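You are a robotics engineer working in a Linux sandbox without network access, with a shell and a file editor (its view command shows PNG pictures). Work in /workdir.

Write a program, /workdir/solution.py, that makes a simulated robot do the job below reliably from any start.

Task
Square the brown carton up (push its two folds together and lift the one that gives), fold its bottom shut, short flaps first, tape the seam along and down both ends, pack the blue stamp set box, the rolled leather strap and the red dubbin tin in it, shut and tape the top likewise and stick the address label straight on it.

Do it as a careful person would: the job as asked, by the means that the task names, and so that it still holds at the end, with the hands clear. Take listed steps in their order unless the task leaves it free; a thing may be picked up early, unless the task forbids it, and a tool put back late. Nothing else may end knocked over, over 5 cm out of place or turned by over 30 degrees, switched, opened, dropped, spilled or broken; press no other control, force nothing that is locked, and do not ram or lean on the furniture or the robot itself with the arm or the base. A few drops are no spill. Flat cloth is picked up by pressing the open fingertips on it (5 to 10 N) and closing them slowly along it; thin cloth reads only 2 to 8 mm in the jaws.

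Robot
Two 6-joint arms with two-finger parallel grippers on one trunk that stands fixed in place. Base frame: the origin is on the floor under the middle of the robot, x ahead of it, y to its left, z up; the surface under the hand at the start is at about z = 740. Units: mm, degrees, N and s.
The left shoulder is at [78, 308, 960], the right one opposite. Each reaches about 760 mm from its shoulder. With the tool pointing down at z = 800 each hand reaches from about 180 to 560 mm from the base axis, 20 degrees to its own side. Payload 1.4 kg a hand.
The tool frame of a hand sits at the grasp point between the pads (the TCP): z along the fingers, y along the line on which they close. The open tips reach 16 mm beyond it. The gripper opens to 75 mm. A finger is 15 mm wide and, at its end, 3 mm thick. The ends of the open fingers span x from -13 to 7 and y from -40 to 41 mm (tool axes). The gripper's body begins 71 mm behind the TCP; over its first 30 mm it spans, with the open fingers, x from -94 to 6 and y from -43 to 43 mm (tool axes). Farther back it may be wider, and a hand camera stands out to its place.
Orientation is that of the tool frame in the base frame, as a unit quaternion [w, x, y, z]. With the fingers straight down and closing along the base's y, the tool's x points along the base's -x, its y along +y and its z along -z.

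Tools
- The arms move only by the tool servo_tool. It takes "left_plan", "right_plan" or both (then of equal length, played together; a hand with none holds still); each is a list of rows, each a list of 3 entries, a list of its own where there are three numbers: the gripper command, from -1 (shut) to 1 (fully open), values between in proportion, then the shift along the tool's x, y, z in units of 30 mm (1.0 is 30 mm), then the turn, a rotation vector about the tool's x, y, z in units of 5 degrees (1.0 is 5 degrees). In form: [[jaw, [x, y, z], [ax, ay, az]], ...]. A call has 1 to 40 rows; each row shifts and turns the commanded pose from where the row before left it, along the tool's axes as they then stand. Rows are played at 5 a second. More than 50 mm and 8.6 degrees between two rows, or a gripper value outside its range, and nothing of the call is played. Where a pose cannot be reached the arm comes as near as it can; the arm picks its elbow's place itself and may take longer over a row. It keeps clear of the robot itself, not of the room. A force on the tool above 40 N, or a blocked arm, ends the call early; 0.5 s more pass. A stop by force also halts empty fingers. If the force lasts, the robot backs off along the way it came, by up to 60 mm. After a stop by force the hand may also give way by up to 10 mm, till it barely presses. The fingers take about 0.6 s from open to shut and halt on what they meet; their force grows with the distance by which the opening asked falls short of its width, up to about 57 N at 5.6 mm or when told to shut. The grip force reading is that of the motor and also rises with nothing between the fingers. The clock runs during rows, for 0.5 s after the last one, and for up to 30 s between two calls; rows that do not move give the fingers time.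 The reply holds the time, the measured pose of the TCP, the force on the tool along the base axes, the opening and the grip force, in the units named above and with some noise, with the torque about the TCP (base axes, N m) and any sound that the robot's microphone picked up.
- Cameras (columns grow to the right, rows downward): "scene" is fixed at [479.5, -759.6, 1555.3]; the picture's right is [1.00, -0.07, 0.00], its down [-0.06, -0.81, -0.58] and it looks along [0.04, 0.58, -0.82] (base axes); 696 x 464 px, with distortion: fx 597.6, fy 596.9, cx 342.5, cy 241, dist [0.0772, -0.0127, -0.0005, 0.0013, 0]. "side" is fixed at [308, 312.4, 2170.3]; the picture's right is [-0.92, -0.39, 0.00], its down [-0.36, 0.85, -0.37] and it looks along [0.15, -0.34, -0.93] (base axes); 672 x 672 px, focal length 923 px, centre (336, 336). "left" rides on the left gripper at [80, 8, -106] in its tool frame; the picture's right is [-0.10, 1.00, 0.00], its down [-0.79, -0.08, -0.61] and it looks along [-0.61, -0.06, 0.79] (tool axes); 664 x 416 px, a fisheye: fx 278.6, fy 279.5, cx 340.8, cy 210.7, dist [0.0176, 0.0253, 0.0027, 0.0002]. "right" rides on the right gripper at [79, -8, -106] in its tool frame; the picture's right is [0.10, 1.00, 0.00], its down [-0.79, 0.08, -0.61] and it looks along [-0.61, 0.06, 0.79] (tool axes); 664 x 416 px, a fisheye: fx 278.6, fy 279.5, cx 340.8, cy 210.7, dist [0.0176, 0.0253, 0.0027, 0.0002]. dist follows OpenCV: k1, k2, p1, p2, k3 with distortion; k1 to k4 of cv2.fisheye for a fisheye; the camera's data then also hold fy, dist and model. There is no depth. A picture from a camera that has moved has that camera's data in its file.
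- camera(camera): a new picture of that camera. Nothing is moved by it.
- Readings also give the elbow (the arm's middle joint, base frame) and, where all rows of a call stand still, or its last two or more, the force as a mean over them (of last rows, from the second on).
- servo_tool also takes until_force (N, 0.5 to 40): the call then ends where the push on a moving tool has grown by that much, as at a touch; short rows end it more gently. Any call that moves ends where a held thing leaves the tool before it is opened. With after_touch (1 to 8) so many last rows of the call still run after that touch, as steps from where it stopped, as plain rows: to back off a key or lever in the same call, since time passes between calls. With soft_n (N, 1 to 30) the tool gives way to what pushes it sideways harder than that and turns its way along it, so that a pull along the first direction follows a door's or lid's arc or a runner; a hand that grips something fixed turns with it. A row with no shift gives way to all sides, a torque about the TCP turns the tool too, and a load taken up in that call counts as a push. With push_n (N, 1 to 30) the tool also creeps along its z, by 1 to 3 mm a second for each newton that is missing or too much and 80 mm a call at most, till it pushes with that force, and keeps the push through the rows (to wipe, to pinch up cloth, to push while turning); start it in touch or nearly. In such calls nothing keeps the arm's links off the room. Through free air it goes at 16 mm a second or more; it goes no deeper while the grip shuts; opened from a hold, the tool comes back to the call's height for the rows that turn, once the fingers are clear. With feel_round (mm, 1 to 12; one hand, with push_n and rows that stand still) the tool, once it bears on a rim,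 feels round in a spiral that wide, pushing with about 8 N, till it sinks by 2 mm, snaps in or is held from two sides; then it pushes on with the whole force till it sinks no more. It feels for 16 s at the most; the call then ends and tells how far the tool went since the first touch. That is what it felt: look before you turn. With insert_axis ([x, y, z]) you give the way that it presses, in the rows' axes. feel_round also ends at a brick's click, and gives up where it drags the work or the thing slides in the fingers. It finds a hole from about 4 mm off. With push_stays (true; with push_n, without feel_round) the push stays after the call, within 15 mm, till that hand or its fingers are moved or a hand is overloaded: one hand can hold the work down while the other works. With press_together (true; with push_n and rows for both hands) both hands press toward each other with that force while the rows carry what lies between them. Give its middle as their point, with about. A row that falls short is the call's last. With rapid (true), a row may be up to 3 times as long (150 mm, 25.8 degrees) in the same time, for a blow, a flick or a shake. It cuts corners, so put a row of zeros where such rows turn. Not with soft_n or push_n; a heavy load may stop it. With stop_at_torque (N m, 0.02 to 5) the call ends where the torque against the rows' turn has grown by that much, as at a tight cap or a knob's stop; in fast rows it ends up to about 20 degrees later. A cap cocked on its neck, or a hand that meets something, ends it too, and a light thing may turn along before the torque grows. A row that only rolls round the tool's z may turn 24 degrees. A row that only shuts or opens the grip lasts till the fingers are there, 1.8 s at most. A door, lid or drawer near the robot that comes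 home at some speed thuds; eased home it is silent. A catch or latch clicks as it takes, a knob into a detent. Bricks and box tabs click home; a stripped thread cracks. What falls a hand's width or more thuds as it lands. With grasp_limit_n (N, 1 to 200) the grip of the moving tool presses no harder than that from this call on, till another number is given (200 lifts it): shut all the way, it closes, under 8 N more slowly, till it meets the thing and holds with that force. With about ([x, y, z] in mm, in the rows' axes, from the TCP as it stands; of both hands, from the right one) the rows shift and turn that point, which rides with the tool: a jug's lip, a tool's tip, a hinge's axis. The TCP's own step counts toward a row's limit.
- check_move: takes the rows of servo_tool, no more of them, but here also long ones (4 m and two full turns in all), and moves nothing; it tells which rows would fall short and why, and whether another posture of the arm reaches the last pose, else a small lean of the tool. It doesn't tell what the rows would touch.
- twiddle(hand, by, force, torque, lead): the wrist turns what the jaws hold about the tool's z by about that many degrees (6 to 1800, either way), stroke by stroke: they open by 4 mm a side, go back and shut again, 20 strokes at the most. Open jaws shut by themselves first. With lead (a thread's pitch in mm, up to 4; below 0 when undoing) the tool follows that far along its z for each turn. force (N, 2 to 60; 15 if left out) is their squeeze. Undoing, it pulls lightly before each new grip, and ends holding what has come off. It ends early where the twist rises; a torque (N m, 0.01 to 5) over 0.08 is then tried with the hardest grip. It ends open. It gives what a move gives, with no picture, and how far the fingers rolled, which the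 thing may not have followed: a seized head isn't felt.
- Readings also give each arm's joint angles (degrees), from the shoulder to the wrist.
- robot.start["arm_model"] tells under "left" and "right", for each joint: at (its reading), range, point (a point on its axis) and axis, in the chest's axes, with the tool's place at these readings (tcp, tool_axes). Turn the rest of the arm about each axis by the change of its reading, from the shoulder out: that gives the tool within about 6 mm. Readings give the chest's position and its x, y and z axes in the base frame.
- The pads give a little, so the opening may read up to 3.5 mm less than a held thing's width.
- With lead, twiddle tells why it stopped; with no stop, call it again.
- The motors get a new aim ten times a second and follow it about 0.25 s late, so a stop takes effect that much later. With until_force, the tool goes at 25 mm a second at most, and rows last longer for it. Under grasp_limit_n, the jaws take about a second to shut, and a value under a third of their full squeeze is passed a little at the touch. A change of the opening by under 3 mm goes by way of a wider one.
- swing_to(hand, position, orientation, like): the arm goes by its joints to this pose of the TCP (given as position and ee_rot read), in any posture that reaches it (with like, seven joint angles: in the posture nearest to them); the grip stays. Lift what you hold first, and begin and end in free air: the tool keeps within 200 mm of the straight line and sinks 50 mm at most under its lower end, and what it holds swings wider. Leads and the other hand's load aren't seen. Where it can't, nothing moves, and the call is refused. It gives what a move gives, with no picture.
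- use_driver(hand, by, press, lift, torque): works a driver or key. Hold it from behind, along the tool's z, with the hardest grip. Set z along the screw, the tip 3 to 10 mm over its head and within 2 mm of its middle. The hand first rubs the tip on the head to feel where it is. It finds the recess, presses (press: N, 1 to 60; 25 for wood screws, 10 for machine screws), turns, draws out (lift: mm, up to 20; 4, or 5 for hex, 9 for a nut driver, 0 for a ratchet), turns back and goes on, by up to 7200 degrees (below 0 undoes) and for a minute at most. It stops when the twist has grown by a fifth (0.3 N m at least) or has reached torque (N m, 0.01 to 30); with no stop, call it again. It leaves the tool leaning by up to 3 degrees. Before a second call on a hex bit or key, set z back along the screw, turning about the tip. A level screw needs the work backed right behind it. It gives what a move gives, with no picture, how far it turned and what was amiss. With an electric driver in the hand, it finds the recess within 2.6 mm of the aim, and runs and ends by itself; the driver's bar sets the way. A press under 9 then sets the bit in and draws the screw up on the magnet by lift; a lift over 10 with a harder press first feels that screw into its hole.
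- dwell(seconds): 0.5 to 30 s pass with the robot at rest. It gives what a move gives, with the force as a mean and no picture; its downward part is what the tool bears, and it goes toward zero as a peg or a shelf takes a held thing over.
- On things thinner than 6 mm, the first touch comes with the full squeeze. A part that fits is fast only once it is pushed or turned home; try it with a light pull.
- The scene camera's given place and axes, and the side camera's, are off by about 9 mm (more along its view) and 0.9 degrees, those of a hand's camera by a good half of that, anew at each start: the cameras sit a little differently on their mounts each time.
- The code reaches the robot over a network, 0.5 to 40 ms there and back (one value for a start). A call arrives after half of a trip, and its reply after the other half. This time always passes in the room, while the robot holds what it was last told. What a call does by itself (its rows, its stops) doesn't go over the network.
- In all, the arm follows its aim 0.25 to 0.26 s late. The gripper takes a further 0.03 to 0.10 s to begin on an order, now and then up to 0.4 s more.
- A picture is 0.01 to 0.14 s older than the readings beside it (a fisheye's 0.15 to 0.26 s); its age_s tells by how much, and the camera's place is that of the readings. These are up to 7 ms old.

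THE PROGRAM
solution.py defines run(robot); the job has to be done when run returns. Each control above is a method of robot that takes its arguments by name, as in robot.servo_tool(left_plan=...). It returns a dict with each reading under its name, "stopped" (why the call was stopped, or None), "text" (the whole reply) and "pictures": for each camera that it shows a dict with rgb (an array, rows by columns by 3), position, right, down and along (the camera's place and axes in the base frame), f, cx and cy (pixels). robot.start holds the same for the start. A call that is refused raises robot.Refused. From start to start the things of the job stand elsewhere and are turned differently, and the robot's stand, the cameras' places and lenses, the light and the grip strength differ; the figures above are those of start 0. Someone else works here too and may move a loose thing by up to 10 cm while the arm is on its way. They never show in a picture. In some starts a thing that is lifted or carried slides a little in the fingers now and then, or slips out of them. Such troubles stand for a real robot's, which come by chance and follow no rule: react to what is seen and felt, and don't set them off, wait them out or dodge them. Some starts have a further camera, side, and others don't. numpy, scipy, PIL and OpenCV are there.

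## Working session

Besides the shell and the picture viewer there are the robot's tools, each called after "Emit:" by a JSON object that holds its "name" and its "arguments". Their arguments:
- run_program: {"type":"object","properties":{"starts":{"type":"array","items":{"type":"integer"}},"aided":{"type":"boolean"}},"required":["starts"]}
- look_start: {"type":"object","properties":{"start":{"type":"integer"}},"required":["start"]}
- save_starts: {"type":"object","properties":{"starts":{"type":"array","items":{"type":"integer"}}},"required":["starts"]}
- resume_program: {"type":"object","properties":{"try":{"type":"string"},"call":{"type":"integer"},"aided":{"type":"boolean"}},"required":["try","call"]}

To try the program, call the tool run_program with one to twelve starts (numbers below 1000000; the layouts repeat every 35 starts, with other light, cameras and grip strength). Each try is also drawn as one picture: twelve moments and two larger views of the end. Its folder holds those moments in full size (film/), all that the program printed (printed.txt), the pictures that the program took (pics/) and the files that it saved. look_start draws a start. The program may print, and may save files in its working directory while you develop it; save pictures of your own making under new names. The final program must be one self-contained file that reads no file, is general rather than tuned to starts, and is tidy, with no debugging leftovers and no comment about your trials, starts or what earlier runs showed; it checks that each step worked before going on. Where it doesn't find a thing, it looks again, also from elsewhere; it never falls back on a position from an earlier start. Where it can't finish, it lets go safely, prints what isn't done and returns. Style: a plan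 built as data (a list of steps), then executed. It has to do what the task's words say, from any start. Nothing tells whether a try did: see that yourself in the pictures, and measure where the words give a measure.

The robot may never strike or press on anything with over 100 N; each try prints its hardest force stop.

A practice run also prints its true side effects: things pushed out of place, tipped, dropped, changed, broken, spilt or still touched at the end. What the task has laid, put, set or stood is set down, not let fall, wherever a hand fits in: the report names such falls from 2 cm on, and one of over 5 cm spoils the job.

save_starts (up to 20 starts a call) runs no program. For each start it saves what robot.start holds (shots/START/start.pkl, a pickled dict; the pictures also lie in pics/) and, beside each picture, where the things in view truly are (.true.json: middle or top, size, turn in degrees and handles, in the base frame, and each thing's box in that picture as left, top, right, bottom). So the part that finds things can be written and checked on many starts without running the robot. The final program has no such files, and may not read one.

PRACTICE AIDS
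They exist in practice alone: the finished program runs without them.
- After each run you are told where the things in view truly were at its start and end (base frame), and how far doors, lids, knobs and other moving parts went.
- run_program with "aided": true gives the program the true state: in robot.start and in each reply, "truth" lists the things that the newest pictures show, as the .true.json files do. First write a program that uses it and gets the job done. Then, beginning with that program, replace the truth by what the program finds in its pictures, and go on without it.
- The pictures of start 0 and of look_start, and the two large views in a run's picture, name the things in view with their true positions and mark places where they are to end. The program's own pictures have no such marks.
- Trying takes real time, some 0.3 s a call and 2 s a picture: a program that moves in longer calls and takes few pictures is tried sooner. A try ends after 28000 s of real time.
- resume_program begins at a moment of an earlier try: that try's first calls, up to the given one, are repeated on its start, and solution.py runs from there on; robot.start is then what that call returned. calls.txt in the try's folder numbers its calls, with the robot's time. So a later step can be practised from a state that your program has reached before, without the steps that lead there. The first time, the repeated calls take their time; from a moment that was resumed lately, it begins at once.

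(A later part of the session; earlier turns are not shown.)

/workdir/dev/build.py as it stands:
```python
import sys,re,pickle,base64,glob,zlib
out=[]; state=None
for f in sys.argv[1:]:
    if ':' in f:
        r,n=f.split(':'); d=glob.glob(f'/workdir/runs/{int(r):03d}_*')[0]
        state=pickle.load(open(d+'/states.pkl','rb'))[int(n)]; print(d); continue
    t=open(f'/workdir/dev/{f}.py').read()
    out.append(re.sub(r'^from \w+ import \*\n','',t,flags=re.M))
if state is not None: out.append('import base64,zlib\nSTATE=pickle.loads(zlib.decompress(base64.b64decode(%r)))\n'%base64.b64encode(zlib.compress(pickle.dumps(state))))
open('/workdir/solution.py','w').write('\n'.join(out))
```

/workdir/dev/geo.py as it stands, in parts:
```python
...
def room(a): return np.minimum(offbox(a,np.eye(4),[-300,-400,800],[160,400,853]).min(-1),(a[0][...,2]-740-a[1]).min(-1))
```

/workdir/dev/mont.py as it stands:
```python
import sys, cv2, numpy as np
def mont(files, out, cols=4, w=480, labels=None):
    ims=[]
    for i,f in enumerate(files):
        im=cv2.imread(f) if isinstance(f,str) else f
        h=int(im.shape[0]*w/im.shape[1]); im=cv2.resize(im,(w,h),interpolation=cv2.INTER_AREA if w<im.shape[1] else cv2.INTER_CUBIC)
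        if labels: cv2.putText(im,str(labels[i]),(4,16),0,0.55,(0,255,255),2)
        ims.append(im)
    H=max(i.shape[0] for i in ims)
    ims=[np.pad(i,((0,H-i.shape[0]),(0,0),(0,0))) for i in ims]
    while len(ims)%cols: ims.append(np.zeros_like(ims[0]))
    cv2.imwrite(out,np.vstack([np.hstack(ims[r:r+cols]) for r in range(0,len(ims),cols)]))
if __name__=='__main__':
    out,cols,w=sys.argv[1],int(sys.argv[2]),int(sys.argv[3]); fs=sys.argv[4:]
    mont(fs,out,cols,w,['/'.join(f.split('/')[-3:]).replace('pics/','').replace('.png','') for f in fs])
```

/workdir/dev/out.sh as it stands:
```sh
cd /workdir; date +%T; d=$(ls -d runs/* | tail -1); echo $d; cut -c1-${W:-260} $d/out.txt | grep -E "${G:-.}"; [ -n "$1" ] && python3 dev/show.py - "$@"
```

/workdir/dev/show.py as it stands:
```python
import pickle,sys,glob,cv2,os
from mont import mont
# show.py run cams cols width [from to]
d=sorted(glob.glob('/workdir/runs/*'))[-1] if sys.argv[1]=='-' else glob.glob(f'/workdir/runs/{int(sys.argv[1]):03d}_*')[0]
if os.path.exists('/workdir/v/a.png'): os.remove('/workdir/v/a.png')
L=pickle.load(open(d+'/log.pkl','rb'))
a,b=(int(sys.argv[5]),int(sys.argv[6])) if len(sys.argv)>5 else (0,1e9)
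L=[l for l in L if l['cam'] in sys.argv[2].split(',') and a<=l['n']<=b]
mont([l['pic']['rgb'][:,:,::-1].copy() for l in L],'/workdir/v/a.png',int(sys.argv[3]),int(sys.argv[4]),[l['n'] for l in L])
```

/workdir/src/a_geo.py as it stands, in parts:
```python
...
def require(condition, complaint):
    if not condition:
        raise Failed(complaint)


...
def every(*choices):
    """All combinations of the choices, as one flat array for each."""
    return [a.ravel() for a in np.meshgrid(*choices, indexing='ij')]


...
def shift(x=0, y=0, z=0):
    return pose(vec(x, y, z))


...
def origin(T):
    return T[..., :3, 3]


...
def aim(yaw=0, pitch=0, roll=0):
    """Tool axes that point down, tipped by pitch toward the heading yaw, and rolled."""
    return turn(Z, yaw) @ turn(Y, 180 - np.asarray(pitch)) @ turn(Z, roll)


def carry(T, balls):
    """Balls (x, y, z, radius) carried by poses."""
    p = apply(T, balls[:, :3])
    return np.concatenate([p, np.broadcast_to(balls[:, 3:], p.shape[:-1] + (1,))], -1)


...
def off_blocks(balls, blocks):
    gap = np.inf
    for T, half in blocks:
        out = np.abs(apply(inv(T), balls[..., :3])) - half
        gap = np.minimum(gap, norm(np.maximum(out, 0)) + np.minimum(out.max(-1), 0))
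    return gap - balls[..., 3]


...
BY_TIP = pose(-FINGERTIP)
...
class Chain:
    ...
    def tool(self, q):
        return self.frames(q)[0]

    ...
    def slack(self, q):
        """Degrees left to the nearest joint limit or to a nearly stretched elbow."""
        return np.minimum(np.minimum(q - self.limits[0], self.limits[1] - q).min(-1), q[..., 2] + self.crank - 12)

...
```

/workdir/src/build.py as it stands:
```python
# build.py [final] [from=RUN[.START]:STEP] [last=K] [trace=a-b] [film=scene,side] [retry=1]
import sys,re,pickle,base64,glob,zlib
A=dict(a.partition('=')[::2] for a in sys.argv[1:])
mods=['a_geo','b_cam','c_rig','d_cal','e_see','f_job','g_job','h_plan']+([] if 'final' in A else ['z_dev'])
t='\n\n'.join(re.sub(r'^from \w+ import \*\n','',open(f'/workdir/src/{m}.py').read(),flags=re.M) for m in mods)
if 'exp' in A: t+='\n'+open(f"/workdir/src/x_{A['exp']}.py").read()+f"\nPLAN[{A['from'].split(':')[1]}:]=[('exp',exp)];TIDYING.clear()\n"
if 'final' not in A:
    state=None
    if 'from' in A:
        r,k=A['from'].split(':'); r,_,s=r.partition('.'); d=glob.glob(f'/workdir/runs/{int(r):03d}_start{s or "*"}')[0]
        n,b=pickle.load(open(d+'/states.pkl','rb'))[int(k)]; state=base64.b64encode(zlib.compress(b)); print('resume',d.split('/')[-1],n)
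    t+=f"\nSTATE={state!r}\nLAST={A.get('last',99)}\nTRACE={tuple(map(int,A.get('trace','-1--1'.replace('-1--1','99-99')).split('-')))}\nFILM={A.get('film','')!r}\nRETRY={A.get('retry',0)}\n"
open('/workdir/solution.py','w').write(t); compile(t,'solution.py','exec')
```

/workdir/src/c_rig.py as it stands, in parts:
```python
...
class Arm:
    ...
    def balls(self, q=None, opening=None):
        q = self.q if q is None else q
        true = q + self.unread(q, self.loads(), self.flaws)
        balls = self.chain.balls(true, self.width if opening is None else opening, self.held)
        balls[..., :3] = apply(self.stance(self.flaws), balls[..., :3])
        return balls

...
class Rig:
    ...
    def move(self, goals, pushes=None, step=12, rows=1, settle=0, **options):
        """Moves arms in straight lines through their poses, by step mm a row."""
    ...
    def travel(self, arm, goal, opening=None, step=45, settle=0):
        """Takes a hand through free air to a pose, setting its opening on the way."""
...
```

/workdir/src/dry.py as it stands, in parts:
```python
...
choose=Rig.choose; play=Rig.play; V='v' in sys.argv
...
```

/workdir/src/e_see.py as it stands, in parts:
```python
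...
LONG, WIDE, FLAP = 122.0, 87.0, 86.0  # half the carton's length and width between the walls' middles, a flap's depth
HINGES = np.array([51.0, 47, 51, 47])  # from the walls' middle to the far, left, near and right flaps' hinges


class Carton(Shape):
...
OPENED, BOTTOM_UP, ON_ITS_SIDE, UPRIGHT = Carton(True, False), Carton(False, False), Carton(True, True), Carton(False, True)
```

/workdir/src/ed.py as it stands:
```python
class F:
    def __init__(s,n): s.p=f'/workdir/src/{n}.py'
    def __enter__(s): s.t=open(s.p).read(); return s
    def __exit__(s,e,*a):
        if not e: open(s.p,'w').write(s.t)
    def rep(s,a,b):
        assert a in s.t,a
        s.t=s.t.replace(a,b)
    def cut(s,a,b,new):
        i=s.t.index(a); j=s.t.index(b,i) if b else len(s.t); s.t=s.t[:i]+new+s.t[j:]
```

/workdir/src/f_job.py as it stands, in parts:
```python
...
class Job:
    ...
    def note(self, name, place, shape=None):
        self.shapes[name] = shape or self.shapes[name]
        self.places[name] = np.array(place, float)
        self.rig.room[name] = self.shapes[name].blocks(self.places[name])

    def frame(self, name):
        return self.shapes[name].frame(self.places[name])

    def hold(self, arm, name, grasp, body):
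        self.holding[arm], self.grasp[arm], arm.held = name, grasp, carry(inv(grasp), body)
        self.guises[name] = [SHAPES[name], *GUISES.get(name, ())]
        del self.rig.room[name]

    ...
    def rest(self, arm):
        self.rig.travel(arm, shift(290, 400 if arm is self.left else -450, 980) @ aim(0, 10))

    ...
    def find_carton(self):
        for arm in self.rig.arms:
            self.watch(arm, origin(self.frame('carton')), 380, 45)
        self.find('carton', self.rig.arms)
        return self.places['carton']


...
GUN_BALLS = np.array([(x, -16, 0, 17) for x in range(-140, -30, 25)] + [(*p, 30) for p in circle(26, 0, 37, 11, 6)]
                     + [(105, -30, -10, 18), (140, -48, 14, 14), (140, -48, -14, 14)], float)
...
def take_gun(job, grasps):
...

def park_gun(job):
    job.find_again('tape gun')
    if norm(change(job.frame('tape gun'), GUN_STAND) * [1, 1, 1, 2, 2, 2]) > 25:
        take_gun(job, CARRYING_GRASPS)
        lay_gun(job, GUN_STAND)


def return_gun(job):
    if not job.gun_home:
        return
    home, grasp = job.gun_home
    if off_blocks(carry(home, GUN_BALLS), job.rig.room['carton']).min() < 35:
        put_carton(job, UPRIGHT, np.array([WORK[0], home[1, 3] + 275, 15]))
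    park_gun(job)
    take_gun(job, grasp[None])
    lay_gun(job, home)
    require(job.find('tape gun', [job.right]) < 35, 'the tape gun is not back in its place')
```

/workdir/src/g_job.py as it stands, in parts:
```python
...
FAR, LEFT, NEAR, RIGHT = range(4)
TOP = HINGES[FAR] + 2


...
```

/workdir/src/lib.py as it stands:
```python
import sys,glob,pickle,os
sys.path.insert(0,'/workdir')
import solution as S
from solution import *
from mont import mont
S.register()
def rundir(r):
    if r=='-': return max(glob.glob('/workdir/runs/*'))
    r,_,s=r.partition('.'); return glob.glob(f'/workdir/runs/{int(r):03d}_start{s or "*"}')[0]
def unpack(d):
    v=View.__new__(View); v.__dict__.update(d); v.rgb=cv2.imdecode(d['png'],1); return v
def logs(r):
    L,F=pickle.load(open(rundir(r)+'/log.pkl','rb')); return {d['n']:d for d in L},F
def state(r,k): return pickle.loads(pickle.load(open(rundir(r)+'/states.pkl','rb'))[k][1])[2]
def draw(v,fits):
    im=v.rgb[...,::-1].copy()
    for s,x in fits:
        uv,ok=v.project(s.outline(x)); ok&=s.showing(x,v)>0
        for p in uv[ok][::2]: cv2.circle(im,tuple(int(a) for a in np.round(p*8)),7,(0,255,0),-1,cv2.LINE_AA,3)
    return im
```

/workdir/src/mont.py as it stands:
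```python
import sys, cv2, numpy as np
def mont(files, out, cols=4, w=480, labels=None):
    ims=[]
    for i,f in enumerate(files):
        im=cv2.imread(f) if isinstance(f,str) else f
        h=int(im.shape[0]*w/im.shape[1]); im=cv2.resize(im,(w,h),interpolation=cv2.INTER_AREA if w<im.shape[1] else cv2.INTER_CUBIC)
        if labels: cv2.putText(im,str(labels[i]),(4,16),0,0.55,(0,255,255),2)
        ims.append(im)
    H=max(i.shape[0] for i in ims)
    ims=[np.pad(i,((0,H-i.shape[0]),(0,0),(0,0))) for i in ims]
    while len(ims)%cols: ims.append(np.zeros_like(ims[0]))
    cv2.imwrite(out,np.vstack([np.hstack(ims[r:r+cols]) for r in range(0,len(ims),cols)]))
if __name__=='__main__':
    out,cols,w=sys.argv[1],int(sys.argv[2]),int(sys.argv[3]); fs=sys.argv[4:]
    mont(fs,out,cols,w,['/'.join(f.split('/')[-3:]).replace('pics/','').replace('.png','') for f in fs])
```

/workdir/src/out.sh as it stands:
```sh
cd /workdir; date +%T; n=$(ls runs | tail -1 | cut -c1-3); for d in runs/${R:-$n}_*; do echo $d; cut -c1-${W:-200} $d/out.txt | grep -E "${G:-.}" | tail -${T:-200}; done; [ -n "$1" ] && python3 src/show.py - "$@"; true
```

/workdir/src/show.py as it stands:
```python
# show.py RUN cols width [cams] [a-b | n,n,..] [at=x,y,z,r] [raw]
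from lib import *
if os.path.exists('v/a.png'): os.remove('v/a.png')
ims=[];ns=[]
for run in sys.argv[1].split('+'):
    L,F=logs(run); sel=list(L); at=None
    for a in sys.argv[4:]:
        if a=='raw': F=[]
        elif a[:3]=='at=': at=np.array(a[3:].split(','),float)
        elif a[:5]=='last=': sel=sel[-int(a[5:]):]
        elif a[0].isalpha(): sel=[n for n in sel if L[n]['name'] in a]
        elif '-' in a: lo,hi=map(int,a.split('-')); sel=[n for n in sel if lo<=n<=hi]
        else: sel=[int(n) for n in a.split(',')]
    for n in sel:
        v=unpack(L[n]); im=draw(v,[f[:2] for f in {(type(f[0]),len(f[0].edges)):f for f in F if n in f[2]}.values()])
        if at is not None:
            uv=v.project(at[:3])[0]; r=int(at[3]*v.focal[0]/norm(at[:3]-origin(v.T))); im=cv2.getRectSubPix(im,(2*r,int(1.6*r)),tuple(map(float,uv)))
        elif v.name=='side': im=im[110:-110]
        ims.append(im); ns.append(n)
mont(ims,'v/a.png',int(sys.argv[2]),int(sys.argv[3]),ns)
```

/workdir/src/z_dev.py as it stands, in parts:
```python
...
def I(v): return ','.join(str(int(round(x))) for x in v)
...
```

```bash
cd /workdir/src && python3 - <<'E'
from ed import F
with F('f_job') as f:
    f.cut("def return_gun(","    park_gun(job)\n    take_gun(job, grasp[None])",'''def slide_carton(job, distance):
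    """Draws the shut carton to the left with two fingertips on its top."""
    rig, left = job.rig, job.left
    tips = job.frame('carton') @ shift(0, 30, TOP) @ aim(*every((-90, -105, -120), (25, 35, 45, 55))) @ BY_TIP
    paths = shift(0, distance * np.array([0, 0, 1, 1]), np.array([40, 0, 0, 40])) @ tips[:, None]
    path = paths[rig.choose(left, paths, opening=75, ignore=['carton'])]
    rig.travel(left, path[0], 75)
    for T, push in zip(path[1:], (-12 * Z, 5 * Y - 12 * Z, 0 * Z)):
        rig.move({left: T}, {left: push}, step=8)
    job.note('carton', job.places['carton'] + distance * np.eye(8)[1])
    job.find_carton()


def return_gun(job):
    if not job.gun_home:
        return
    home, grasp = job.gun_home
    distances = np.arange(0, 200, 10)
    for _ in range(3):
        gaps = off_blocks(carry(shift(y=-distances) @ home, GUN_BALLS), job.rig.room['carton']).min(-1)
        if gaps[0] > 30:
            break
        require(job.shapes['carton'] is UPRIGHT and job.places['carton'][4:].min() > 75, 'the carton is in the way')
        slide_carton(job, distances[np.argmax(np.minimum(gaps, 55))])
''')
with F('g_job') as f: f.rep("TOP = HINGES[FAR] + 2\n","")
with F('e_see') as f: f.rep("right flaps' hinges\n","right flaps' hinges\nTOP = 53.0\n")
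E
cd ..; python3 src/build.py retry=1 && (python3 src/dry.py 2 6 & python3 src/dry.py 12 27; wait) | cut -c1-250
```

```text
2 FAIL 15 Failed('the left hand has no room to work') ['return_gun:1303', 'slide_carton:1285', 'choose:468', 'req:30'] 0:slack(2, 'r', 1050) 7:room(2, 'r', 1200)
6 ok 636 s cpu 11 7:room(1, 'r', 1200)
12 FAIL 15 Failed('the left hand has no room to work') ['return_gun:1303', 'slide_carton:1285', 'choose:468', 'req:30']
27 FAIL 15 Failed('the left hand has no room to work') ['return_gun:1303', 'slide_carton:1285', 'choose:468', 'req:30'] 7:room(1, 'r', 1200)
```

```bash
cd /workdir/src && python3 - <<'E'
from ed import F
with F('f_job') as f:
    f.rep("""    tips = job.frame('carton') @ shift(0, 30, TOP)""","""    job.rest(job.right)
    tips = job.frame('carton') @ shift(0, 30, TOP)""")
E
cd ..; python3 src/build.py retry=1 && (python3 src/dry.py 2 6 & python3 src/dry.py 12 27; wait) | cut -c1-250
```

```text
2 ok 652 s cpu 12 0:slack(2, 'r', 1050)
6 ok 667 s cpu 10 7:room(2, 'r', 1200)
12 ok 679 s cpu 14
27 ok 673 s cpu 12 7:room(2, 'r', 1200)
```

Emit:
{"name": "run_program", "arguments": {"starts": [3,2,12,0], "aided": true}}

```text
start 3: the program ran to its end; ended at 806 s after 649 calls; force stops 0; side effects: none; picture: runs/052_start3/film.png
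truly, at the start (base frame, mm): brown carton middle [524.0, -115.0, 742.0], turned -85.0 degrees; blue stamp set box middle [529.0, 175.0, 762.0], turned -90.0 degrees; brown carton inside top [479.0, -118.0, 828.0], turned -85.0 degrees; rolled leather strap middle [441.0, 218.0, 760.0], turned -90.0 degrees; red dubbin tin middle [441.0, 132.0, 764.0], turned -90.0 degrees; address label middle [645.0, 162.0, 815.0], turned -94.0 degrees; brown carton left bottom flap middle [431.0, -87.0, 749.0], turned to 0.0 degrees (shut 90.0, open 0.0); brown carton front bottom flap middle [430.0, -122.0, 742.0], turned to 0.0 degrees (shut 90.0, open 0.0); brown carton back bottom flap middle [444.0, -291.0, 752.0], turned to 0.0 degrees (shut 90.0, open 0.0); brown carton left wall middle [521.0, -80.0, 749.0], turned to 2.0 degrees (shut 90.0, open 0.0); brown carton back wall middle [537.0, -284.0, 752.0], turned to 178.0 degrees (shut 90.0, open 0.0); brown carton left top flap middle [611.0, -73.0, 749.0], turned to 0.0 degrees (shut 90.0, open 0.0); brown carton front top flap middle [617.0, -107.0, 742.0], turned to 0.0 degrees (shut 90.0, open 0.0); brown carton back top flap middle [631.0, -277.0, 752.0], turned to 0.0 degrees (shut 90.0, open 0.0); prize tray middle [483.0, 175.0, 746.0], turned -90.0 degrees
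truly, at the end (base frame, mm): brown carton middle [428.0, -73.0, 742.0], turned -75.0 degrees; blue stamp set box middle [529.0, 175.0, 762.0], turned -90.0 degrees; brown carton inside top [385.0, -84.0, 828.0], turned -75.0 degrees; rolled leather strap middle [441.0, 218.0, 760.0], turned -90.0 degrees; red dubbin tin middle [441.0, 132.0, 764.0], turned -90.0 degrees; address label middle [645.0, 162.0, 815.0], turned -94.0 degrees; red tape gun middle [564.0, -529.0, 769.0], turned -20.0 degrees; brown carton right wall middle [482.0, -271.0, 745.0], turned to 2.0 degrees (shut 90.0, open 0.0); brown carton left wall middle [419.0, -39.0, 749.0], turned to 2.0 degrees (shut 90.0, open 0.0); brown carton right bottom flap middle [395.0, -294.0, 745.0], turned to 0.2 degrees (shut 90.0, open 0.0); brown carton back wall middle [472.0, -237.0, 752.0], turned to 178.0 degrees (shut 90.0, open 0.0); brown carton left bottom flap middle [332.0, -62.0, 749.0], turned to -0.2 degrees (shut 90.0, open 0.0); brown carton right top flap middle [568.0, -247.0, 745.0], turned to 0.2 degrees (shut 90.0, open 0.0); brown carton left top flap middle [506.0, -15.0, 749.0], turned to -0.4 degrees (shut 90.0, open 0.0); brown carton back bottom flap middle [382.0, -261.0, 752.0], turned to -0.1 degrees (shut 90.0, open 0.0); brown carton front bottom flap middle [337.0, -97.0, 742.0], turned to 0.4 degrees (shut 90.0, open 0.0)
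truly, parts that move: brown carton left bottom flap turns from 90 (shut) to 0 (open) degrees: 0 at the start, -0.4 to 0 on the way, -0.2 at the end; brown carton front bottom flap turns from 90 (shut) to 0 (open) degrees: 0 at the start, 0 to 0.7 on the way, 0.4 at the end; brown carton back bottom flap turns from 90 (shut) to 0 (open) degrees: 0 at the start, -0.3 to 0 on the way, -0.1 at the end; brown carton left wall turns from 90 (shut) to 0 (open) degrees: 2 at the start, 2 to 2 on the way, 2 at the end; brown carton back wall turns from 90 (shut) to 0 (open) degrees: 178 at the start, 178 to 178 on the way, 178 at the end; brown carton left top flap turns from 90 (shut) to 0 (open) degrees: 0 at the start, -0.6 to 0 on the way, -0.4 at the end; brown carton front top flap turns from 90 (shut) to 0 (open) degrees: 0 at the start, 0 to 0.9 on the way, 0.5 at the end; brown carton back top flap turns from 90 (shut) to 0 (open) degrees: 0 at the start, -0.3 to 0 on the way, -0 at the end

start 2: the program ran to its end; ended at 265 s after 186 calls; force stops 0; side effects: none; picture: runs/052_start2/film.png
truly, at the start (base frame, mm): brown carton middle [387.0, -133.0, 742.0], turned -70.0 degrees; blue stamp set box middle [369.0, 128.0, 762.0], turned -89.0 degrees; brown carton inside top [345.0, -148.0, 828.0], turned -70.0 degrees; rolled leather strap middle [280.0, 169.0, 760.0], turned -89.0 degrees; red dubbin tin middle [282.0, 83.0, 764.0], turned -89.0 degrees; address label middle [488.0, 91.0, 815.0], turned -84.0 degrees; brown carton left bottom flap middle [290.0, -130.0, 749.0], turned to 0.0 degrees (shut 90.0, open 0.0); brown carton front bottom flap middle [298.0, -165.0, 742.0], turned to 0.0 degrees (shut 90.0, open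 0.0); brown carton left wall middle [375.0, -100.0, 749.0], turned to 2.0 degrees (shut 90.0, open 0.0); brown carton back bottom flap middle [356.0, -324.0, 752.0], turned to 0.0 degrees (shut 90.0, open 0.0); brown carton left top flap middle [459.0, -69.0, 749.0], turned to 0.0 degrees (shut 90.0, open 0.0); brown carton back wall middle [444.0, -292.0, 752.0], turned to 178.0 degrees (shut 90.0, open 0.0); brown carton front top flap middle [475.0, -101.0, 742.0], turned to 0.0 degrees (shut 90.0, open 0.0); brown carton right bottom flap middle [372.0, -356.0, 745.0], turned to -0.0 degrees (shut 90.0, open 0.0); brown carton right wall middle [456.0, -326.0, 745.0], turned to 2.0 degrees (shut 90.0, open 0.0); brown carton back top flap middle [533.0, -261.0, 752.0], turned to 0.0 degrees (shut 90.0, open 0.0)
truly, at the end (base frame, mm): brown carton middle [452.0, -339.0, 876.0], turned -30.0 degrees; blue stamp set box middle [369.0, 128.0, 762.0], turned -89.0 degrees; brown carton inside top [494.0, -263.0, 921.0], turned -30.0 degrees; rolled leather strap middle [280.0, 169.0, 760.0], turned -89.0 degrees; red dubbin tin middle [282.0, 83.0, 764.0], turned -89.0 degrees; address label middle [488.0, 91.0, 815.0], turned -84.0 degrees; brown carton left bottom flap middle [391.0, -204.0, 966.0], turned to -1.5 degrees (shut 90.0, open 0.0); brown carton front bottom flap middle [452.0, -339.0, 970.0], turned to 0.1 degrees (shut 90.0, open 0.0); brown carton back bottom flap middle [543.0, -191.0, 970.0], turned to 0.0 degrees (shut 90.0, open 0.0); brown carton left wall middle [392.0, -205.0, 876.0], turned to 87.6 degrees (shut 90.0, open 0.0); brown carton back wall middle [543.0, -191.0, 876.0], turned to 92.4 degrees (shut 90.0, open 0.0); brown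 carton right bottom flap middle [604.0, -326.0, 966.0], turned to -1.3 degrees (shut 90.0, open 0.0); brown carton left top flap middle [392.0, -205.0, 787.0], turned to 0.1 degrees (shut 90.0, open 0.0); brown carton right wall middle [603.0, -325.0, 876.0], turned to 87.6 degrees (shut 90.0, open 0.0); brown carton front top flap middle [452.0, -338.0, 783.0], turned to 0.6 degrees (shut 90.0, open 0.0); brown carton back top flap middle [543.0, -192.0, 783.0], turned to 1.2 degrees (shut 90.0, open 0.0)
truly, parts that move: brown carton left bottom flap turns from 90 (shut) to 0 (open) degrees: 0 at the start, -1.7 to 0 on the way, -1.5 at the end; brown carton front bottom flap turns from 90 (shut) to 0 (open) degrees: 0 at the start, 0 to 0.1 on the way, 0.1 at the end; brown carton left wall turns from 90 (shut) to 0 (open) degrees: 2 at the start, 2 to 135 on the way, 87.6 at the end; brown carton back bottom flap turns from 90 (shut) to 0 (open) degrees: 0 at the start, 0 to 0 on the way, 0 at the end; brown carton left top flap turns from 90 (shut) to 0 (open) degrees: 0 at the start, 0 to 0.1 on the way, 0.1 at the end; brown carton back wall turns from 90 (shut) to 0 (open) degrees: 178 at the start, 45 to 178 on the way, 92.4 at the end; brown carton front top flap turns from 90 (shut) to 0 (open) degrees: 0 at the start, 0 to 0.6 on the way, 0.6 at the end; brown carton right bottom flap turns from 90 (shut) to 0 (open) degrees: -0 at the start, -1.8 to -0 on the way, -1.3 at the end

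start 12: the program ran to its end; ended at 270 s after 183 calls; force stops 0; side effects: parcel tray was pushed out of place; picture: runs/052_start12/film.png
truly, at the start (base frame, mm): brown carton middle [434.0, -118.0, 742.0], turned -106.0 degrees; blue stamp set box middle [415.0, 169.0, 762.0], turned -93.0 degrees; brown carton inside top [391.0, -106.0, 828.0], turned -106.0 degrees; rolled leather strap middle [330.0, 217.0, 760.0], turned -93.0 degrees; red dubbin tin middle [325.0, 131.0, 764.0], turned -93.0 degrees; address label middle [559.0, 151.0, 815.0], turned -128.0 degrees; brown carton left bottom flap middle [357.0, -60.0, 749.0], turned to 0.0 degrees (shut 90.0, open 0.0); brown carton front bottom flap middle [344.0, -92.0, 742.0], turned to 0.0 degrees (shut 90.0, open 0.0); brown carton back bottom flap middle [298.0, -256.0, 752.0], turned to 0.0 degrees (shut 90.0, open 0.0); brown carton left wall middle [444.0, -84.0, 749.0], turned to 2.0 degrees (shut 90.0, open 0.0); brown carton back wall middle [389.0, -281.0, 752.0], turned to 178.0 degrees (shut 90.0, open 0.0); brown carton left top flap middle [530.0, -108.0, 749.0], turned to 0.0 degrees (shut 90.0, open 0.0); brown carton front top flap middle [525.0, -143.0, 742.0], turned to 0.0 degrees (shut 90.0, open 0.0); prize tray middle [370.0, 172.0, 746.0], turned -93.0 degrees; brown carton back top flap middle [479.0, -306.0, 752.0], turned to 0.0 degrees (shut 90.0, open 0.0); label feeder middle [580.0, 135.0, 777.0], turned -128.0 degrees
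truly, at the end (base frame, mm): brown carton middle [428.0, -95.0, 742.0], turned -85.0 degrees; blue stamp set box middle [380.0, 290.0, 762.0], turned -76.0 degrees; brown carton inside top [384.0, -99.0, 828.0], turned -85.0 degrees; rolled leather strap middle [284.0, 312.0, 760.0], turned -76.0 degrees; red dubbin tin middle [304.0, 228.0, 764.0], turned -76.0 degrees; address label middle [560.0, 151.0, 815.0], turned -128.0 degrees; brown carton back bottom flap middle [350.0, -273.0, 752.0], turned to -0.3 degrees (shut 90.0, open 0.0); brown carton left bottom flap middle [336.0, -68.0, 749.0], turned to -0.7 degrees (shut 90.0, open 0.0); brown carton right bottom flap middle [358.0, -307.0, 745.0], turned to 0.5 degrees (shut 90.0, open 0.0); brown carton front bottom flap middle [335.0, -104.0, 742.0], turned to 0.9 degrees (shut 90.0, open 0.0); brown carton back wall middle [444.0, -264.0, 752.0], turned to 178.0 degrees (shut 90.0, open 0.0); brown carton left wall middle [425.0, -60.0, 749.0], turned to 2.0 degrees (shut 90.0, open 0.0)
truly, parts that move: brown carton left bottom flap turns from 90 (shut) to 0 (open) degrees: 0 at the start, -0.8 to 0.1 on the way, -0.7 at the end; brown carton front bottom flap turns from 90 (shut) to 0 (open) degrees: 0 at the start, 0 to 1.1 on the way, 0.9 at the end; brown carton back bottom flap turns from 90 (shut) to 0 (open) degrees: 0 at the start, -1.3 to 0 on the way, -0.3 at the end; brown carton left wall turns from 90 (shut) to 0 (open) degrees: 2 at the start, 2 to 2 on the way, 2 at the end; brown carton back wall turns from 90 (shut) to 0 (open) degrees: 178 at the start, 178 to 178 on the way, 178 at the end; brown carton left top flap turns from 90 (shut) to 0 (open) degrees: 0 at the start, -10.8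 to 0 on the way, -0.6 at the end; brown carton front top flap turns from 90 (shut) to 0 (open) degrees: 0 at the start, 0 to 11.6 on the way, 0.8 at the end; brown carton back top flap turns from 90 (shut) to 0 (open) degrees: 0 at the start, -7.4 to 0 on the way, -0 at the end

start 0: the program ran to its end; ended at 275 s after 208 calls; force stops 0; side effects: prize carton back bottom is still touched; prize carton front bottom is still touched; prize tape gun is still touched; picture: runs/052_start0/film.png
truly, at the start (base frame, mm): brown carton middle [484.0, -195.0, 742.0], turned -86.0 degrees; blue stamp set box middle [465.0, 79.0, 762.0], turned -86.0 degrees; brown carton inside top [440.0, -198.0, 828.0], turned -86.0 degrees; rolled leather strap middle [375.0, 116.0, 760.0], turned -86.0 degrees; red dubbin tin middle [380.0, 30.0, 764.0], turned -86.0 degrees; address label middle [594.0, 35.0, 815.0], turned -93.0 degrees; brown carton left bottom flap middle [392.0, -166.0, 749.0], turned to 0.0 degrees (shut 90.0, open 0.0); brown carton front bottom flap middle [391.0, -201.0, 742.0], turned to 0.0 degrees (shut 90.0, open 0.0); brown carton left wall middle [482.0, -160.0, 749.0], turned to 2.0 degrees (shut 90.0, open 0.0); brown carton back bottom flap middle [402.0, -370.0, 752.0], turned to 0.0 degrees (shut 90.0, open 0.0); brown carton right bottom flap middle [408.0, -405.0, 745.0], turned to -0.0 degrees (shut 90.0, open 0.0); prize tray middle [419.0, 76.0, 746.0], turned -86.0 degrees; brown carton left top flap middle [572.0, -154.0, 749.0], turned to 0.0 degrees (shut 90.0, open 0.0); brown carton back wall middle [496.0, -364.0, 752.0], turned to 178.0 degrees (shut 90.0, open 0.0); brown carton front top flap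 middle [578.0, -188.0, 742.0], turned to 0.0 degrees (shut 90.0, open 0.0); brown carton right wall middle [498.0, -399.0, 745.0], turned to 2.0 degrees (shut 90.0, open 0.0)
truly, at the end (base frame, mm): brown carton middle [410.0, -293.0, 876.0], turned -58.0 degrees; blue stamp set box middle [465.0, 79.0, 762.0], turned -86.0 degrees; brown carton inside top [484.0, -247.0, 921.0], turned -58.0 degrees; rolled leather strap middle [375.0, 116.0, 760.0], turned -86.0 degrees; red dubbin tin middle [380.0, 30.0, 764.0], turned -86.0 degrees; address label middle [594.0, 35.0, 815.0], turned -93.0 degrees; brown carton left bottom flap middle [443.0, -184.0, 923.0], turned to 90.0 degrees (shut 90.0, open 0.0); red tape gun middle [620.0, -461.0, 995.0], turned 125.0 degrees; brown carton left wall middle [421.0, -146.0, 876.0], turned to 87.7 degrees (shut 90.0, open 0.0); brown carton front bottom flap middle [447.0, -270.0, 927.0], turned to 90.3 degrees (shut 90.0, open 0.0); brown carton back bottom flap middle [524.0, -230.0, 927.0], turned to 90.3 degrees (shut 90.0, open 0.0); brown carton back wall middle [561.0, -207.0, 876.0], turned to 92.3 degrees (shut 90.0, open 0.0); brown carton left top flap middle [421.0, -146.0, 786.0], turned to -0.0 degrees (shut 90.0, open 0.0); brown carton right bottom flap middle [528.0, -316.0, 923.0], turned to 90.0 degrees (shut 90.0, open 0.0); brown carton back top flap middle [561.0, -207.0, 783.0], turned to -0.1 degrees (shut 90.0, open 0.0); brown carton right wall middle [550.0, -353.0, 876.0], turned to 87.7 degrees (shut 90.0, open 0.0)
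truly, parts that move: brown carton left bottom flap turns from 90 (shut) to 0 (open) degrees: 0 at the start, 0 to 93.8 on the way, 90 at the end; brown carton front bottom flap turns from 90 (shut) to 0 (open) degrees: 0 at the start, 0 to 90.3 on the way, 90.3 at the end; brown carton left wall turns from 90 (shut) to 0 (open) degrees: 2 at the start, 2 to 135 on the way, 87.7 at the end; brown carton back bottom flap turns from 90 (shut) to 0 (open) degrees: 0 at the start, 0 to 90.3 on the way, 90.3 at the end; brown carton right bottom flap turns from 90 (shut) to 0 (open) degrees: -0 at the start, -0 to 102.6 on the way, 90 at the end; brown carton left top flap turns from 90 (shut) to 0 (open) degrees: 0 at the start, 0 to 0 on the way, -0 at the end; brown carton back wall turns from 90 (shut) to 0 (open) degrees: 178 at the start, 45 to 178 on the way, 92.3 at the end; brown carton front top flap turns from 90 (shut) to 0 (open) degrees: 0 at the start, -0.5 to 5.5 on the way, 3.3 at the end
```

```bash
cd /workdir && G="NO|Could|FAIL|bare|is_pack|check_l|heard|DONE 1[56]" W=150 T=22 sh src/out.sh
```

```text
23:31:57
runs/052_start0
FAIL 203 KeyError('tape gun') ['carry_out:1707', 'succeeds:1697', 'tape_seam:1417', 'check_gun:1260', 'hold_gun:1231', 'hold:943']
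runs/052_start12
  see 88 carton 424,-154,12,-12,1,1,-1,2 ev 11 NO | 400,-68,742 y-76 t0
Could not square the carton up: the move was stopped: right hand out of reach, approached as far as the arm can.
Could not square the carton up: the move was stopped: right hand out of reach, approached as far as the arm can.
Could not square the carton up: the move was stopped: right hand out of reach, approached as far as the arm can.
Could not square the carton up: the move was stopped: right hand out of reach, approached as far as the arm can.
Could not square the carton up: the move was stopped: right hand out of reach, approached as far as the arm can.
FAIL 178 Failed('gave up') ['require:23']
runs/052_start2
  see 148 carton 478,-266,32,0,0,2,-1,0 ev 42 NO | 412,-326,899 y-58 t90
  see 148 carton 481,-271,32,0,0,-1,-1,3 ev 42 NO | 412,-326,899 y-58 t90
  see 148 carton 479,-268,32,-4,0,4,6,-50 ev 40 NO | 412,-326,899 y-58 t90
  see 155 carton 499,-218,28,11,4,2,2,0 ev 15 NO | 452,-339,876 y-30 t90 lw=87
Could not fold the bottom shut: the right hand has no room to work.
Could not fold the bottom shut: the move was stopped: left hand out of reach, approached as far as the arm can.
Could not fold the bottom shut: the move was stopped: left hand out of reach, approached as far as the arm can.
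Could not fold the bottom shut: the move was stopped: left hand out of reach, approached as far as the arm can.
Could not fold the bottom shut: the move was stopped: left hand out of reach, approached as far as the arm can.
FAIL 181 Failed('gave up') ['require:23']
runs/052_start3
Could not square the carton up: the move was stopped: stopped in row 8 (right hand): the held thing left the tool; the commanded pose is now the measu
  see 86 carton 489,-230,21,-7,-1,-3,-4,2 ev 20 NO | 414,-78,742 y-70 t0
  see 86 carton 503,-315,22,73,-2,0,-1,2 ev 22 NO | 414,-78,742 y-70 t0
  see 86 carton 478,-237,20,-4,22,1,5,19 ev 22 NO | 414,-78,742 y-70 t0
  see 93 carton 475,-240,20,-2,-5,0,4,-6 ev 23 NO | 414,-78,742 y-70 t0
Could not square the carton up: the carton does not stay square.
  see 320 carton 443,-148,18,87,4,-2,-2,-1 ev 41 NO | 419,-64,742 y-72 t0
  see 320 carton 443,-148,18,87,3,-2,-2,-1 ev 41 NO | 419,-64,742 y-72 t0
Could not square the carton up: the carton does not stay square.
  see 378 carton 444,-149,18,87,7,-2,1,0 ev 39 NO | 421,-64,742 y-72 t0
  see 378 carton 444,-149,18,87,8,-2,1,3 ev 40 NO | 421,-64,742 y-72 t0
  see 486 carton 446,-157,17,87,3,-2,-1,3 ev 41 NO | 424,-72,742 y-73 t0
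Could not square the carton up: the carton does not stay square.
Could not square the carton up: the carton does not stay square.
FAIL 644 Failed('gave up') ['require:23']
```

```bash
cd /workdir && sed -i "s/^        del self.rig.room\[name\]$/        self.rig.room.pop(name, None)/" src/f_job.py && python3 src/build.py from=52.12:1 last=1 trace=1-1 film=right; sed -n 9,14p runs/052_start12/out.txt | cut -c1-120;  sed -n 14,27p runs/052_start2/out.txt | cut -c1-120
```

```text
resume 052_start12 49
  see 56 flat carton 441,-117,-16 ev 49,60 
  see 88 carton 424,-154,12,-12,1,1,-1,2 ev 11 NO | 400,-68,742 y-76 t0
  see 88 carton 427,-153,14,85,1,-1,-1,-1 ev 50  | 400,-68,742 y-76 t0
  see 95 carton 427,-155,14,87,-2,3,-3,3 ev 63  | 400,-68,742 y-76 t0
  see 115 carton 430,-153,12,87,-2,-1,-4,0 ev 56  | 406,-71,742 y-77 t0
  see 122 carton 431,-158,12,87,-7,4,-4,5 ev 58  | 406,-71,742 y-77 t0
  see 109 carton 434,-209,21,-1,1,1,0,1 ev 77  | 435,-212,742 y-70 t0
  see 116 carton 434,-209,20,-1,0,0,-1,1 ev 79  | 435,-212,742 y-70 t0
  see 133 carton 474,-241,27,0,0,0,0,1 ev 12 62  | 398,-283,876 y-63 t90 lw=91
DONE 3 stand the carton bottom up call 134 t=201
  see 141 carton 474,-241,27,0,0,-1,1,2 ev 67  | 398,-283,876 y-63 t90 lw=91
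  see 148 carton 478,-266,32,0,0,2,-1,0 ev 42 NO | 412,-326,899 y-58 t90
  see 148 carton 481,-271,32,0,0,-1,-1,3 ev 42 NO | 412,-326,899 y-58 t90
  see 148 carton 479,-268,32,-4,0,4,6,-50 ev 40 NO | 412,-326,899 y-58 t90
  see 155 carton 499,-218,28,11,4,2,2,0 ev 15 NO | 452,-339,876 y-30 t90 lw=87
  see 155 carton 498,-266,59,2,1,2,2,2 ev 64  | 452,-339,876 y-30 t90 lw=87
Could not fold the bottom shut: the right hand has no room to work.
Could not fold the bottom shut: the move was stopped: left hand out of reach, approached as far as the arm can.
Could not fold the bottom shut: the move was stopped: left hand out of reach, approached as far as the arm can.
Could not fold the bottom shut: the move was stopped: left hand out of reach, approached as far as the arm can.
```

Emit:
{"name": "resume_program", "arguments": {"try": "052_start12", "call": 49, "aided": true}}

```text
start 12: the program ran to its end; ended at 131 s after 64 calls; force stops 0; side effects: prize carton right is still touched; picture: runs/053_start12/film.png
truly, at the start (base frame, mm): brown carton middle [434.0, -118.0, 742.0], turned -106.0 degrees; blue stamp set box middle [415.0, 169.0, 762.0], turned -93.0 degrees; brown carton inside top [391.0, -106.0, 828.0], turned -106.0 degrees; rolled leather strap middle [330.0, 217.0, 760.0], turned -93.0 degrees; red dubbin tin middle [325.0, 131.0, 764.0], turned -93.0 degrees; address label middle [559.0, 151.0, 815.0], turned -128.0 degrees; brown carton left bottom flap middle [357.0, -60.0, 749.0], turned to 0.0 degrees (shut 90.0, open 0.0); brown carton front bottom flap middle [344.0, -92.0, 742.0], turned to 0.0 degrees (shut 90.0, open 0.0); brown carton back bottom flap middle [298.0, -256.0, 752.0], turned to 0.0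 degrees (shut 90.0, open 0.0); brown carton left wall middle [444.0, -84.0, 749.0], turned to 2.0 degrees (shut 90.0, open 0.0); brown carton back wall middle [389.0, -281.0, 752.0], turned to 178.0 degrees (shut 90.0, open 0.0); brown carton left top flap middle [530.0, -108.0, 749.0], turned to 0.0 degrees (shut 90.0, open 0.0); brown carton front top flap middle [525.0, -143.0, 742.0], turned to 0.0 degrees (shut 90.0, open 0.0); prize tray middle [370.0, 172.0, 746.0], turned -93.0 degrees; brown carton back top flap middle [479.0, -306.0, 752.0], turned to 0.0 degrees (shut 90.0, open 0.0); label feeder middle [580.0, 135.0, 777.0], turned -128.0 degrees
truly, at the end (base frame, mm): brown carton middle [398.0, -21.0, 793.0], turned -83.0 degrees; blue stamp set box middle [415.0, 170.0, 762.0], turned -93.0 degrees; brown carton inside top [354.0, 1.0, 878.0], turned -83.0 degrees; rolled leather strap middle [329.0, 217.0, 760.0], turned -93.0 degrees; red dubbin tin middle [325.0, 131.0, 764.0], turned -93.0 degrees; address label middle [559.0, 151.0, 815.0], turned -128.0 degrees; brown carton right wall middle [422.0, -214.0, 858.0], turned to 2.0 degrees (shut 90.0, open 0.0); brown carton right bottom flap middle [333.0, -223.0, 862.0], turned to -0.0 degrees (shut 90.0, open 0.0); brown carton back wall middle [418.0, -178.0, 854.0], turned to 178.0 degrees (shut 90.0, open 0.0); brown carton left wall middle [394.0, 15.0, 789.0], turned to 2.0 degrees (shut 90.0, open 0.0); brown carton right top flap middle [512.0, -203.0, 854.0], turned to -0.1 degrees (shut 90.0, open 0.0); prize tray middle [369.0, 173.0, 746.0], turned -93.0 degrees; brown carton left top flap middle [483.0, 25.0, 786.0], turned to -1.1 degrees (shut 90.0, open 0.0); brown carton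 back bottom flap middle [325.0, -189.0, 858.0], turned to 0.0 degrees (shut 90.0, open 0.0); brown carton back top flap middle [511.0, -168.0, 850.0], turned to -0.8 degrees (shut 90.0, open 0.0); brown carton left bottom flap middle [304.0, 5.0, 793.0], turned to -0.2 degrees (shut 90.0, open 0.0)
truly, parts that move: brown carton left bottom flap turns from 90 (shut) to 0 (open) degrees: 0 at the start, -0.2 to 0 on the way, -0.2 at the end; brown carton front bottom flap turns from 90 (shut) to 0 (open) degrees: 0 at the start, 0 to 0.5 on the way, 0.5 at the end; brown carton back bottom flap turns from 90 (shut) to 0 (open) degrees: 0 at the start, 0 to 0 on the way, 0 at the end; brown carton left wall turns from 90 (shut) to 0 (open) degrees: 2 at the start, 2 to 2.1 on the way, 2 at the end; brown carton back wall turns from 90 (shut) to 0 (open) degrees: 178 at the start, 178 to 178 on the way, 178 at the end; brown carton left top flap turns from 90 (shut) to 0 (open) degrees: 0 at the start, -1.1 to 0 on the way, -1.1 at the end; brown carton front top flap turns from 90 (shut) to 0 (open) degrees: 0 at the start, 0 to 0.5 on the way, 0.5 at the end; brown carton back top flap turns from 90 (shut) to 0 (open) degrees: 0 at the start, -0.8 to 0 on the way, -0.8 at the end
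```

```bash
cd /workdir && W=150 sh src/out.sh 3 440 right 58-82 raw | head -22
```

```text
23:35:12
runs/053_start12
  see 56 flat carton 441,-117,-16 ev 53,61 
    57 push_fold l e1,1,0,0,0,0 F0,0,0 w0/38 r e-2,2,2,1,0,0 F0,0,1 w18/0 | 434,-118,742 y-106 t0
    61 push_fold l e1,2,-1,0,0,0 F-1,0,0 w0/39 r e1,1,-1,0,0,0 F0,-1,1 w18/0 | 434,-116,742 y-105 t0
    67 go l e2,1,1,1,0,1 F-3,4,2 w0/38 r e-2,-2,-2,-1,1,0 F-1,-2,-1 w18/1 | 437,-112,742 y-106 t0
    70 go l e1,1,1,1,0,1 F4,15,8 w0/39 r e-5,-1,-6,-1,1,0 F-5,-18,1 w20/7 | 437,-112,742 y-106 t0
    73 go l e1,2,1,1,0,1 F5,16,8 w0/39 r e-4,-1,-2,-1,1,1 F-4,-19,-1 w20/6 | 438,-111,749 y-106 t3
    76 go l e2,3,1,1,0,2 F0,8,5 w0/39 r e-2,-1,0,0,0,1 F-2,-8,-1 w19/3 | 437,-110,749 y-106 t3
    79 go l e4,8,0,2,0,2 F1,10,8 w0/38 r e10,-16,7,-5,-3,-1 F-4,-15,3 w18/4 | 446,-101,778 y-104 t18 lw=2
    82 go l e4,10,-1,3,0,2 F1,9,4 w0/38 r e23,-30,20,-8,-7,-4 F-4,-19,7 w19/7 | 454,-94,794 y-100 t26
    85 go l e24,58,-5,15,-6,3 F10,18,8 w0/38 r e38,-33,22,-9,-11,-4 F0,-16,10 w19/12 | 467,-91,802 y-85 t31
    88 feel_down r e39,-34,23,-10,-12,-4 F0,-18,12 w20/14 | 468,-92,802 y-85 t30
    91 feel_down r e41,-35,25,-10,-13,-3 F-2,-20,12 w20/14 | 468,-92,801 y-85 t30
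    94 feel_down r e41,-36,26,-11,-13,-4 F0,-21,12 w20/16 | 468,-93,800 y-84 t29
    97 feel_down r e41,-38,26,-11,-13,-4 F-1,-21,13 w20/17 | 468,-93,799 y-84 t29
    100 feel_down r e42,-39,26,-11,-13,-4 F0,-22,12 w20/21 | 468,-93,798 y-84 t28
    103 lean_over r e40,-40,22,-11,-13,-4 F-1,-22,13 w21/26 | 466,-94,797 y-84 t28
    106 lean_over l e0,0,0,0,0,0 F0,0,0 w0/39 | 398,-21,793 y-83 t18
FAIL 108 Failed('the move was stopped: stopped in row 8 (right hand): the held thing left the tool; the commanded pose is now the measured one') ['squ
```

View /workdir/v/a.png

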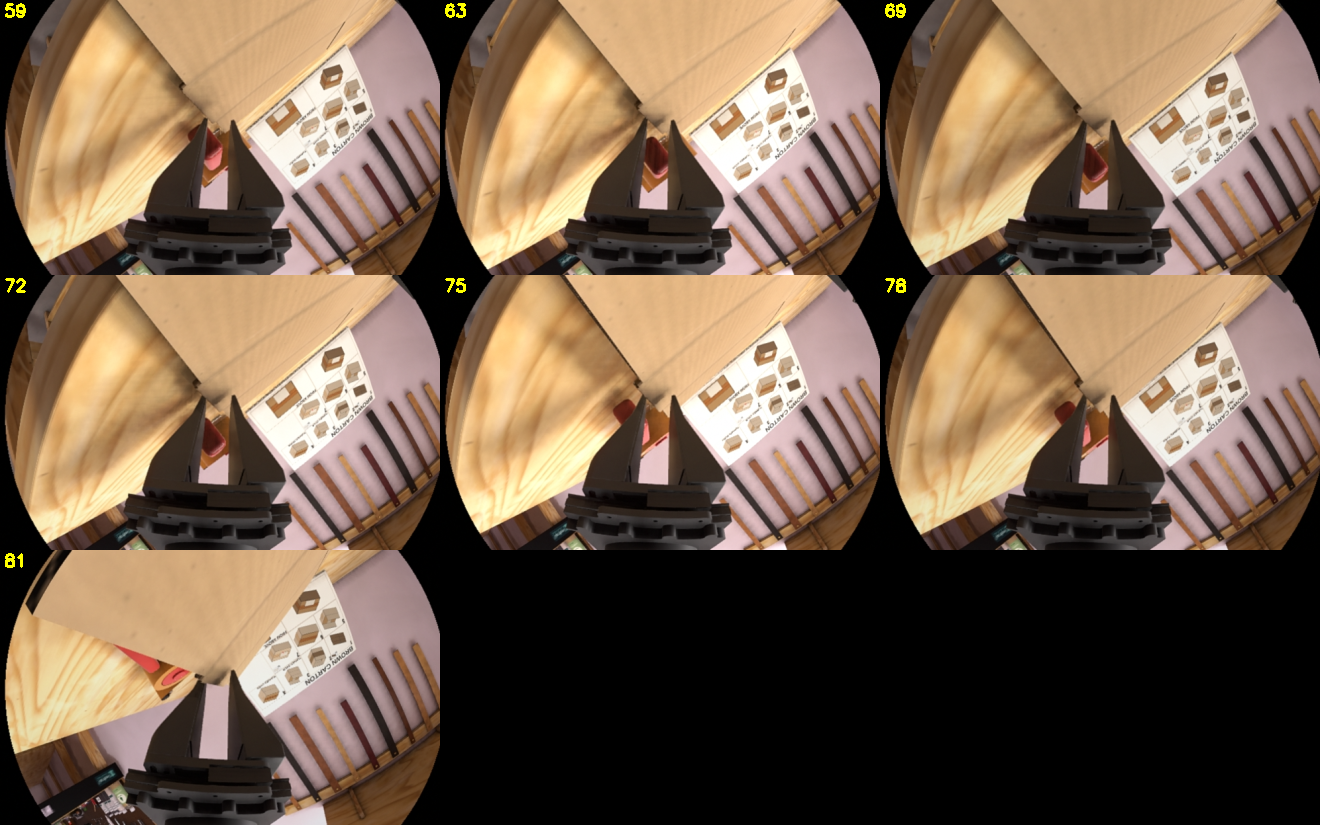

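```bash
cd /workdir && python3 src/show.py 52.2 4 340 145-148 raw; sed -n 142,144p runs/052_start2/calls.txt;  sed -n 156,168p runs/052_start2/calls.txt | tr '\n' ';'; cat > src/t1.py <<'E'
from lib import *
L,F=logs('52.2'); j=state('52.2',4)
for n in (138,139,145,146,152,153,183,184):
    d=L[n]
    if d['posture'] is not None:
        a=getattr(j,d['name']); q=d['posture'][0]; print(n,d['name'],I(q),round(a.chain.slack(q)),I(origin(a.chain.tool(q))), I(off_blocks(a.balls(q,75 if a is j.left else 0),j.rig.room['carton']).min()[None]))
print(j.left.chain.limits)
E
python3 src/t1.py
```

```text
142 207.9 s servo_tool
143 212.3 s servo_tool
144 213.4 s dwell
156 230.8 s dwell;157 232.0 s servo_tool;158 233.5 s dwell;159 235.5 s servo_tool;160 236.3 s servo_tool;161 237.8 s dwell;162 238.9 s servo_tool;163 240.5 s dwell;164 242.4 s servo_tool;165 243.2 s servo_tool;166 244.8 s dwell;167 245.9 s servo_tool;168 247.5 s dwell;138 left -45,15,-8,36,-10,-42 52 360,-86,1056 59
139 right 26,-18,11,69,-21,86 19 326,-193,1084 60
145 left -36,19,20,-19,-25,6 63 451,-69,981 24
146 right -18,44,-42,68,41,-59 20 568,-376,980 28
152 left -70,19,-3,37,24,-85 33 262,-157,1002 60
153 right 20,22,-19,80,-11,-51 8 429,-235,1019 40
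183 left -79,27,-44,82,36,-94 6 211,-138,1115 148
184 right 20,22,-23,84,-11,-50 4 421,-237,1034 32
[[-173.  -88.  -88.  -88.  -88. -118.]
 [ 148.  118.   85.   88.   88.  118.]]
```

View /workdir/v/a.png

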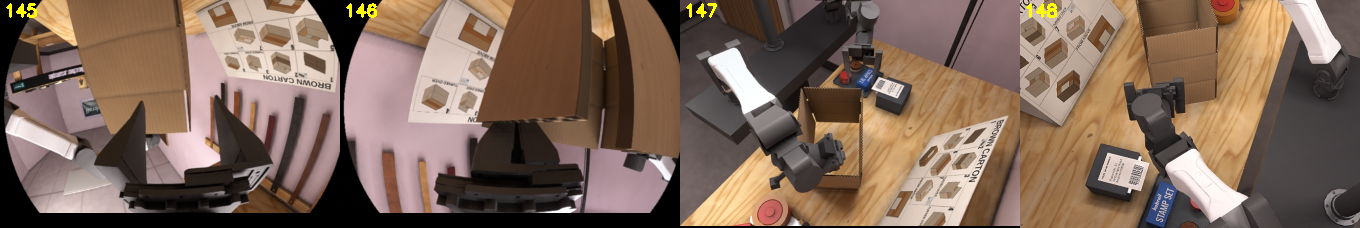

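```bash
cd /workdir/src && python3 - <<'E'
from ed import F
with F('z_dev') as f:
    f.rep("            return r\n","""            for key in r:
                if 'out of reach' in key:
                    h = key.split()[0]; print('   ', s.n, key[:10], r[key], r[h + '_joint angles'], s.r.check_move(**{p: v[:2] for p, v in k.items() if 'plan' in p})['text'][:400]); s.n += 1
            return r
""")
E
cd ..; python3 src/build.py from=52.2:4 last=4 retry=1
```

```text
resume 052_start2 134
```

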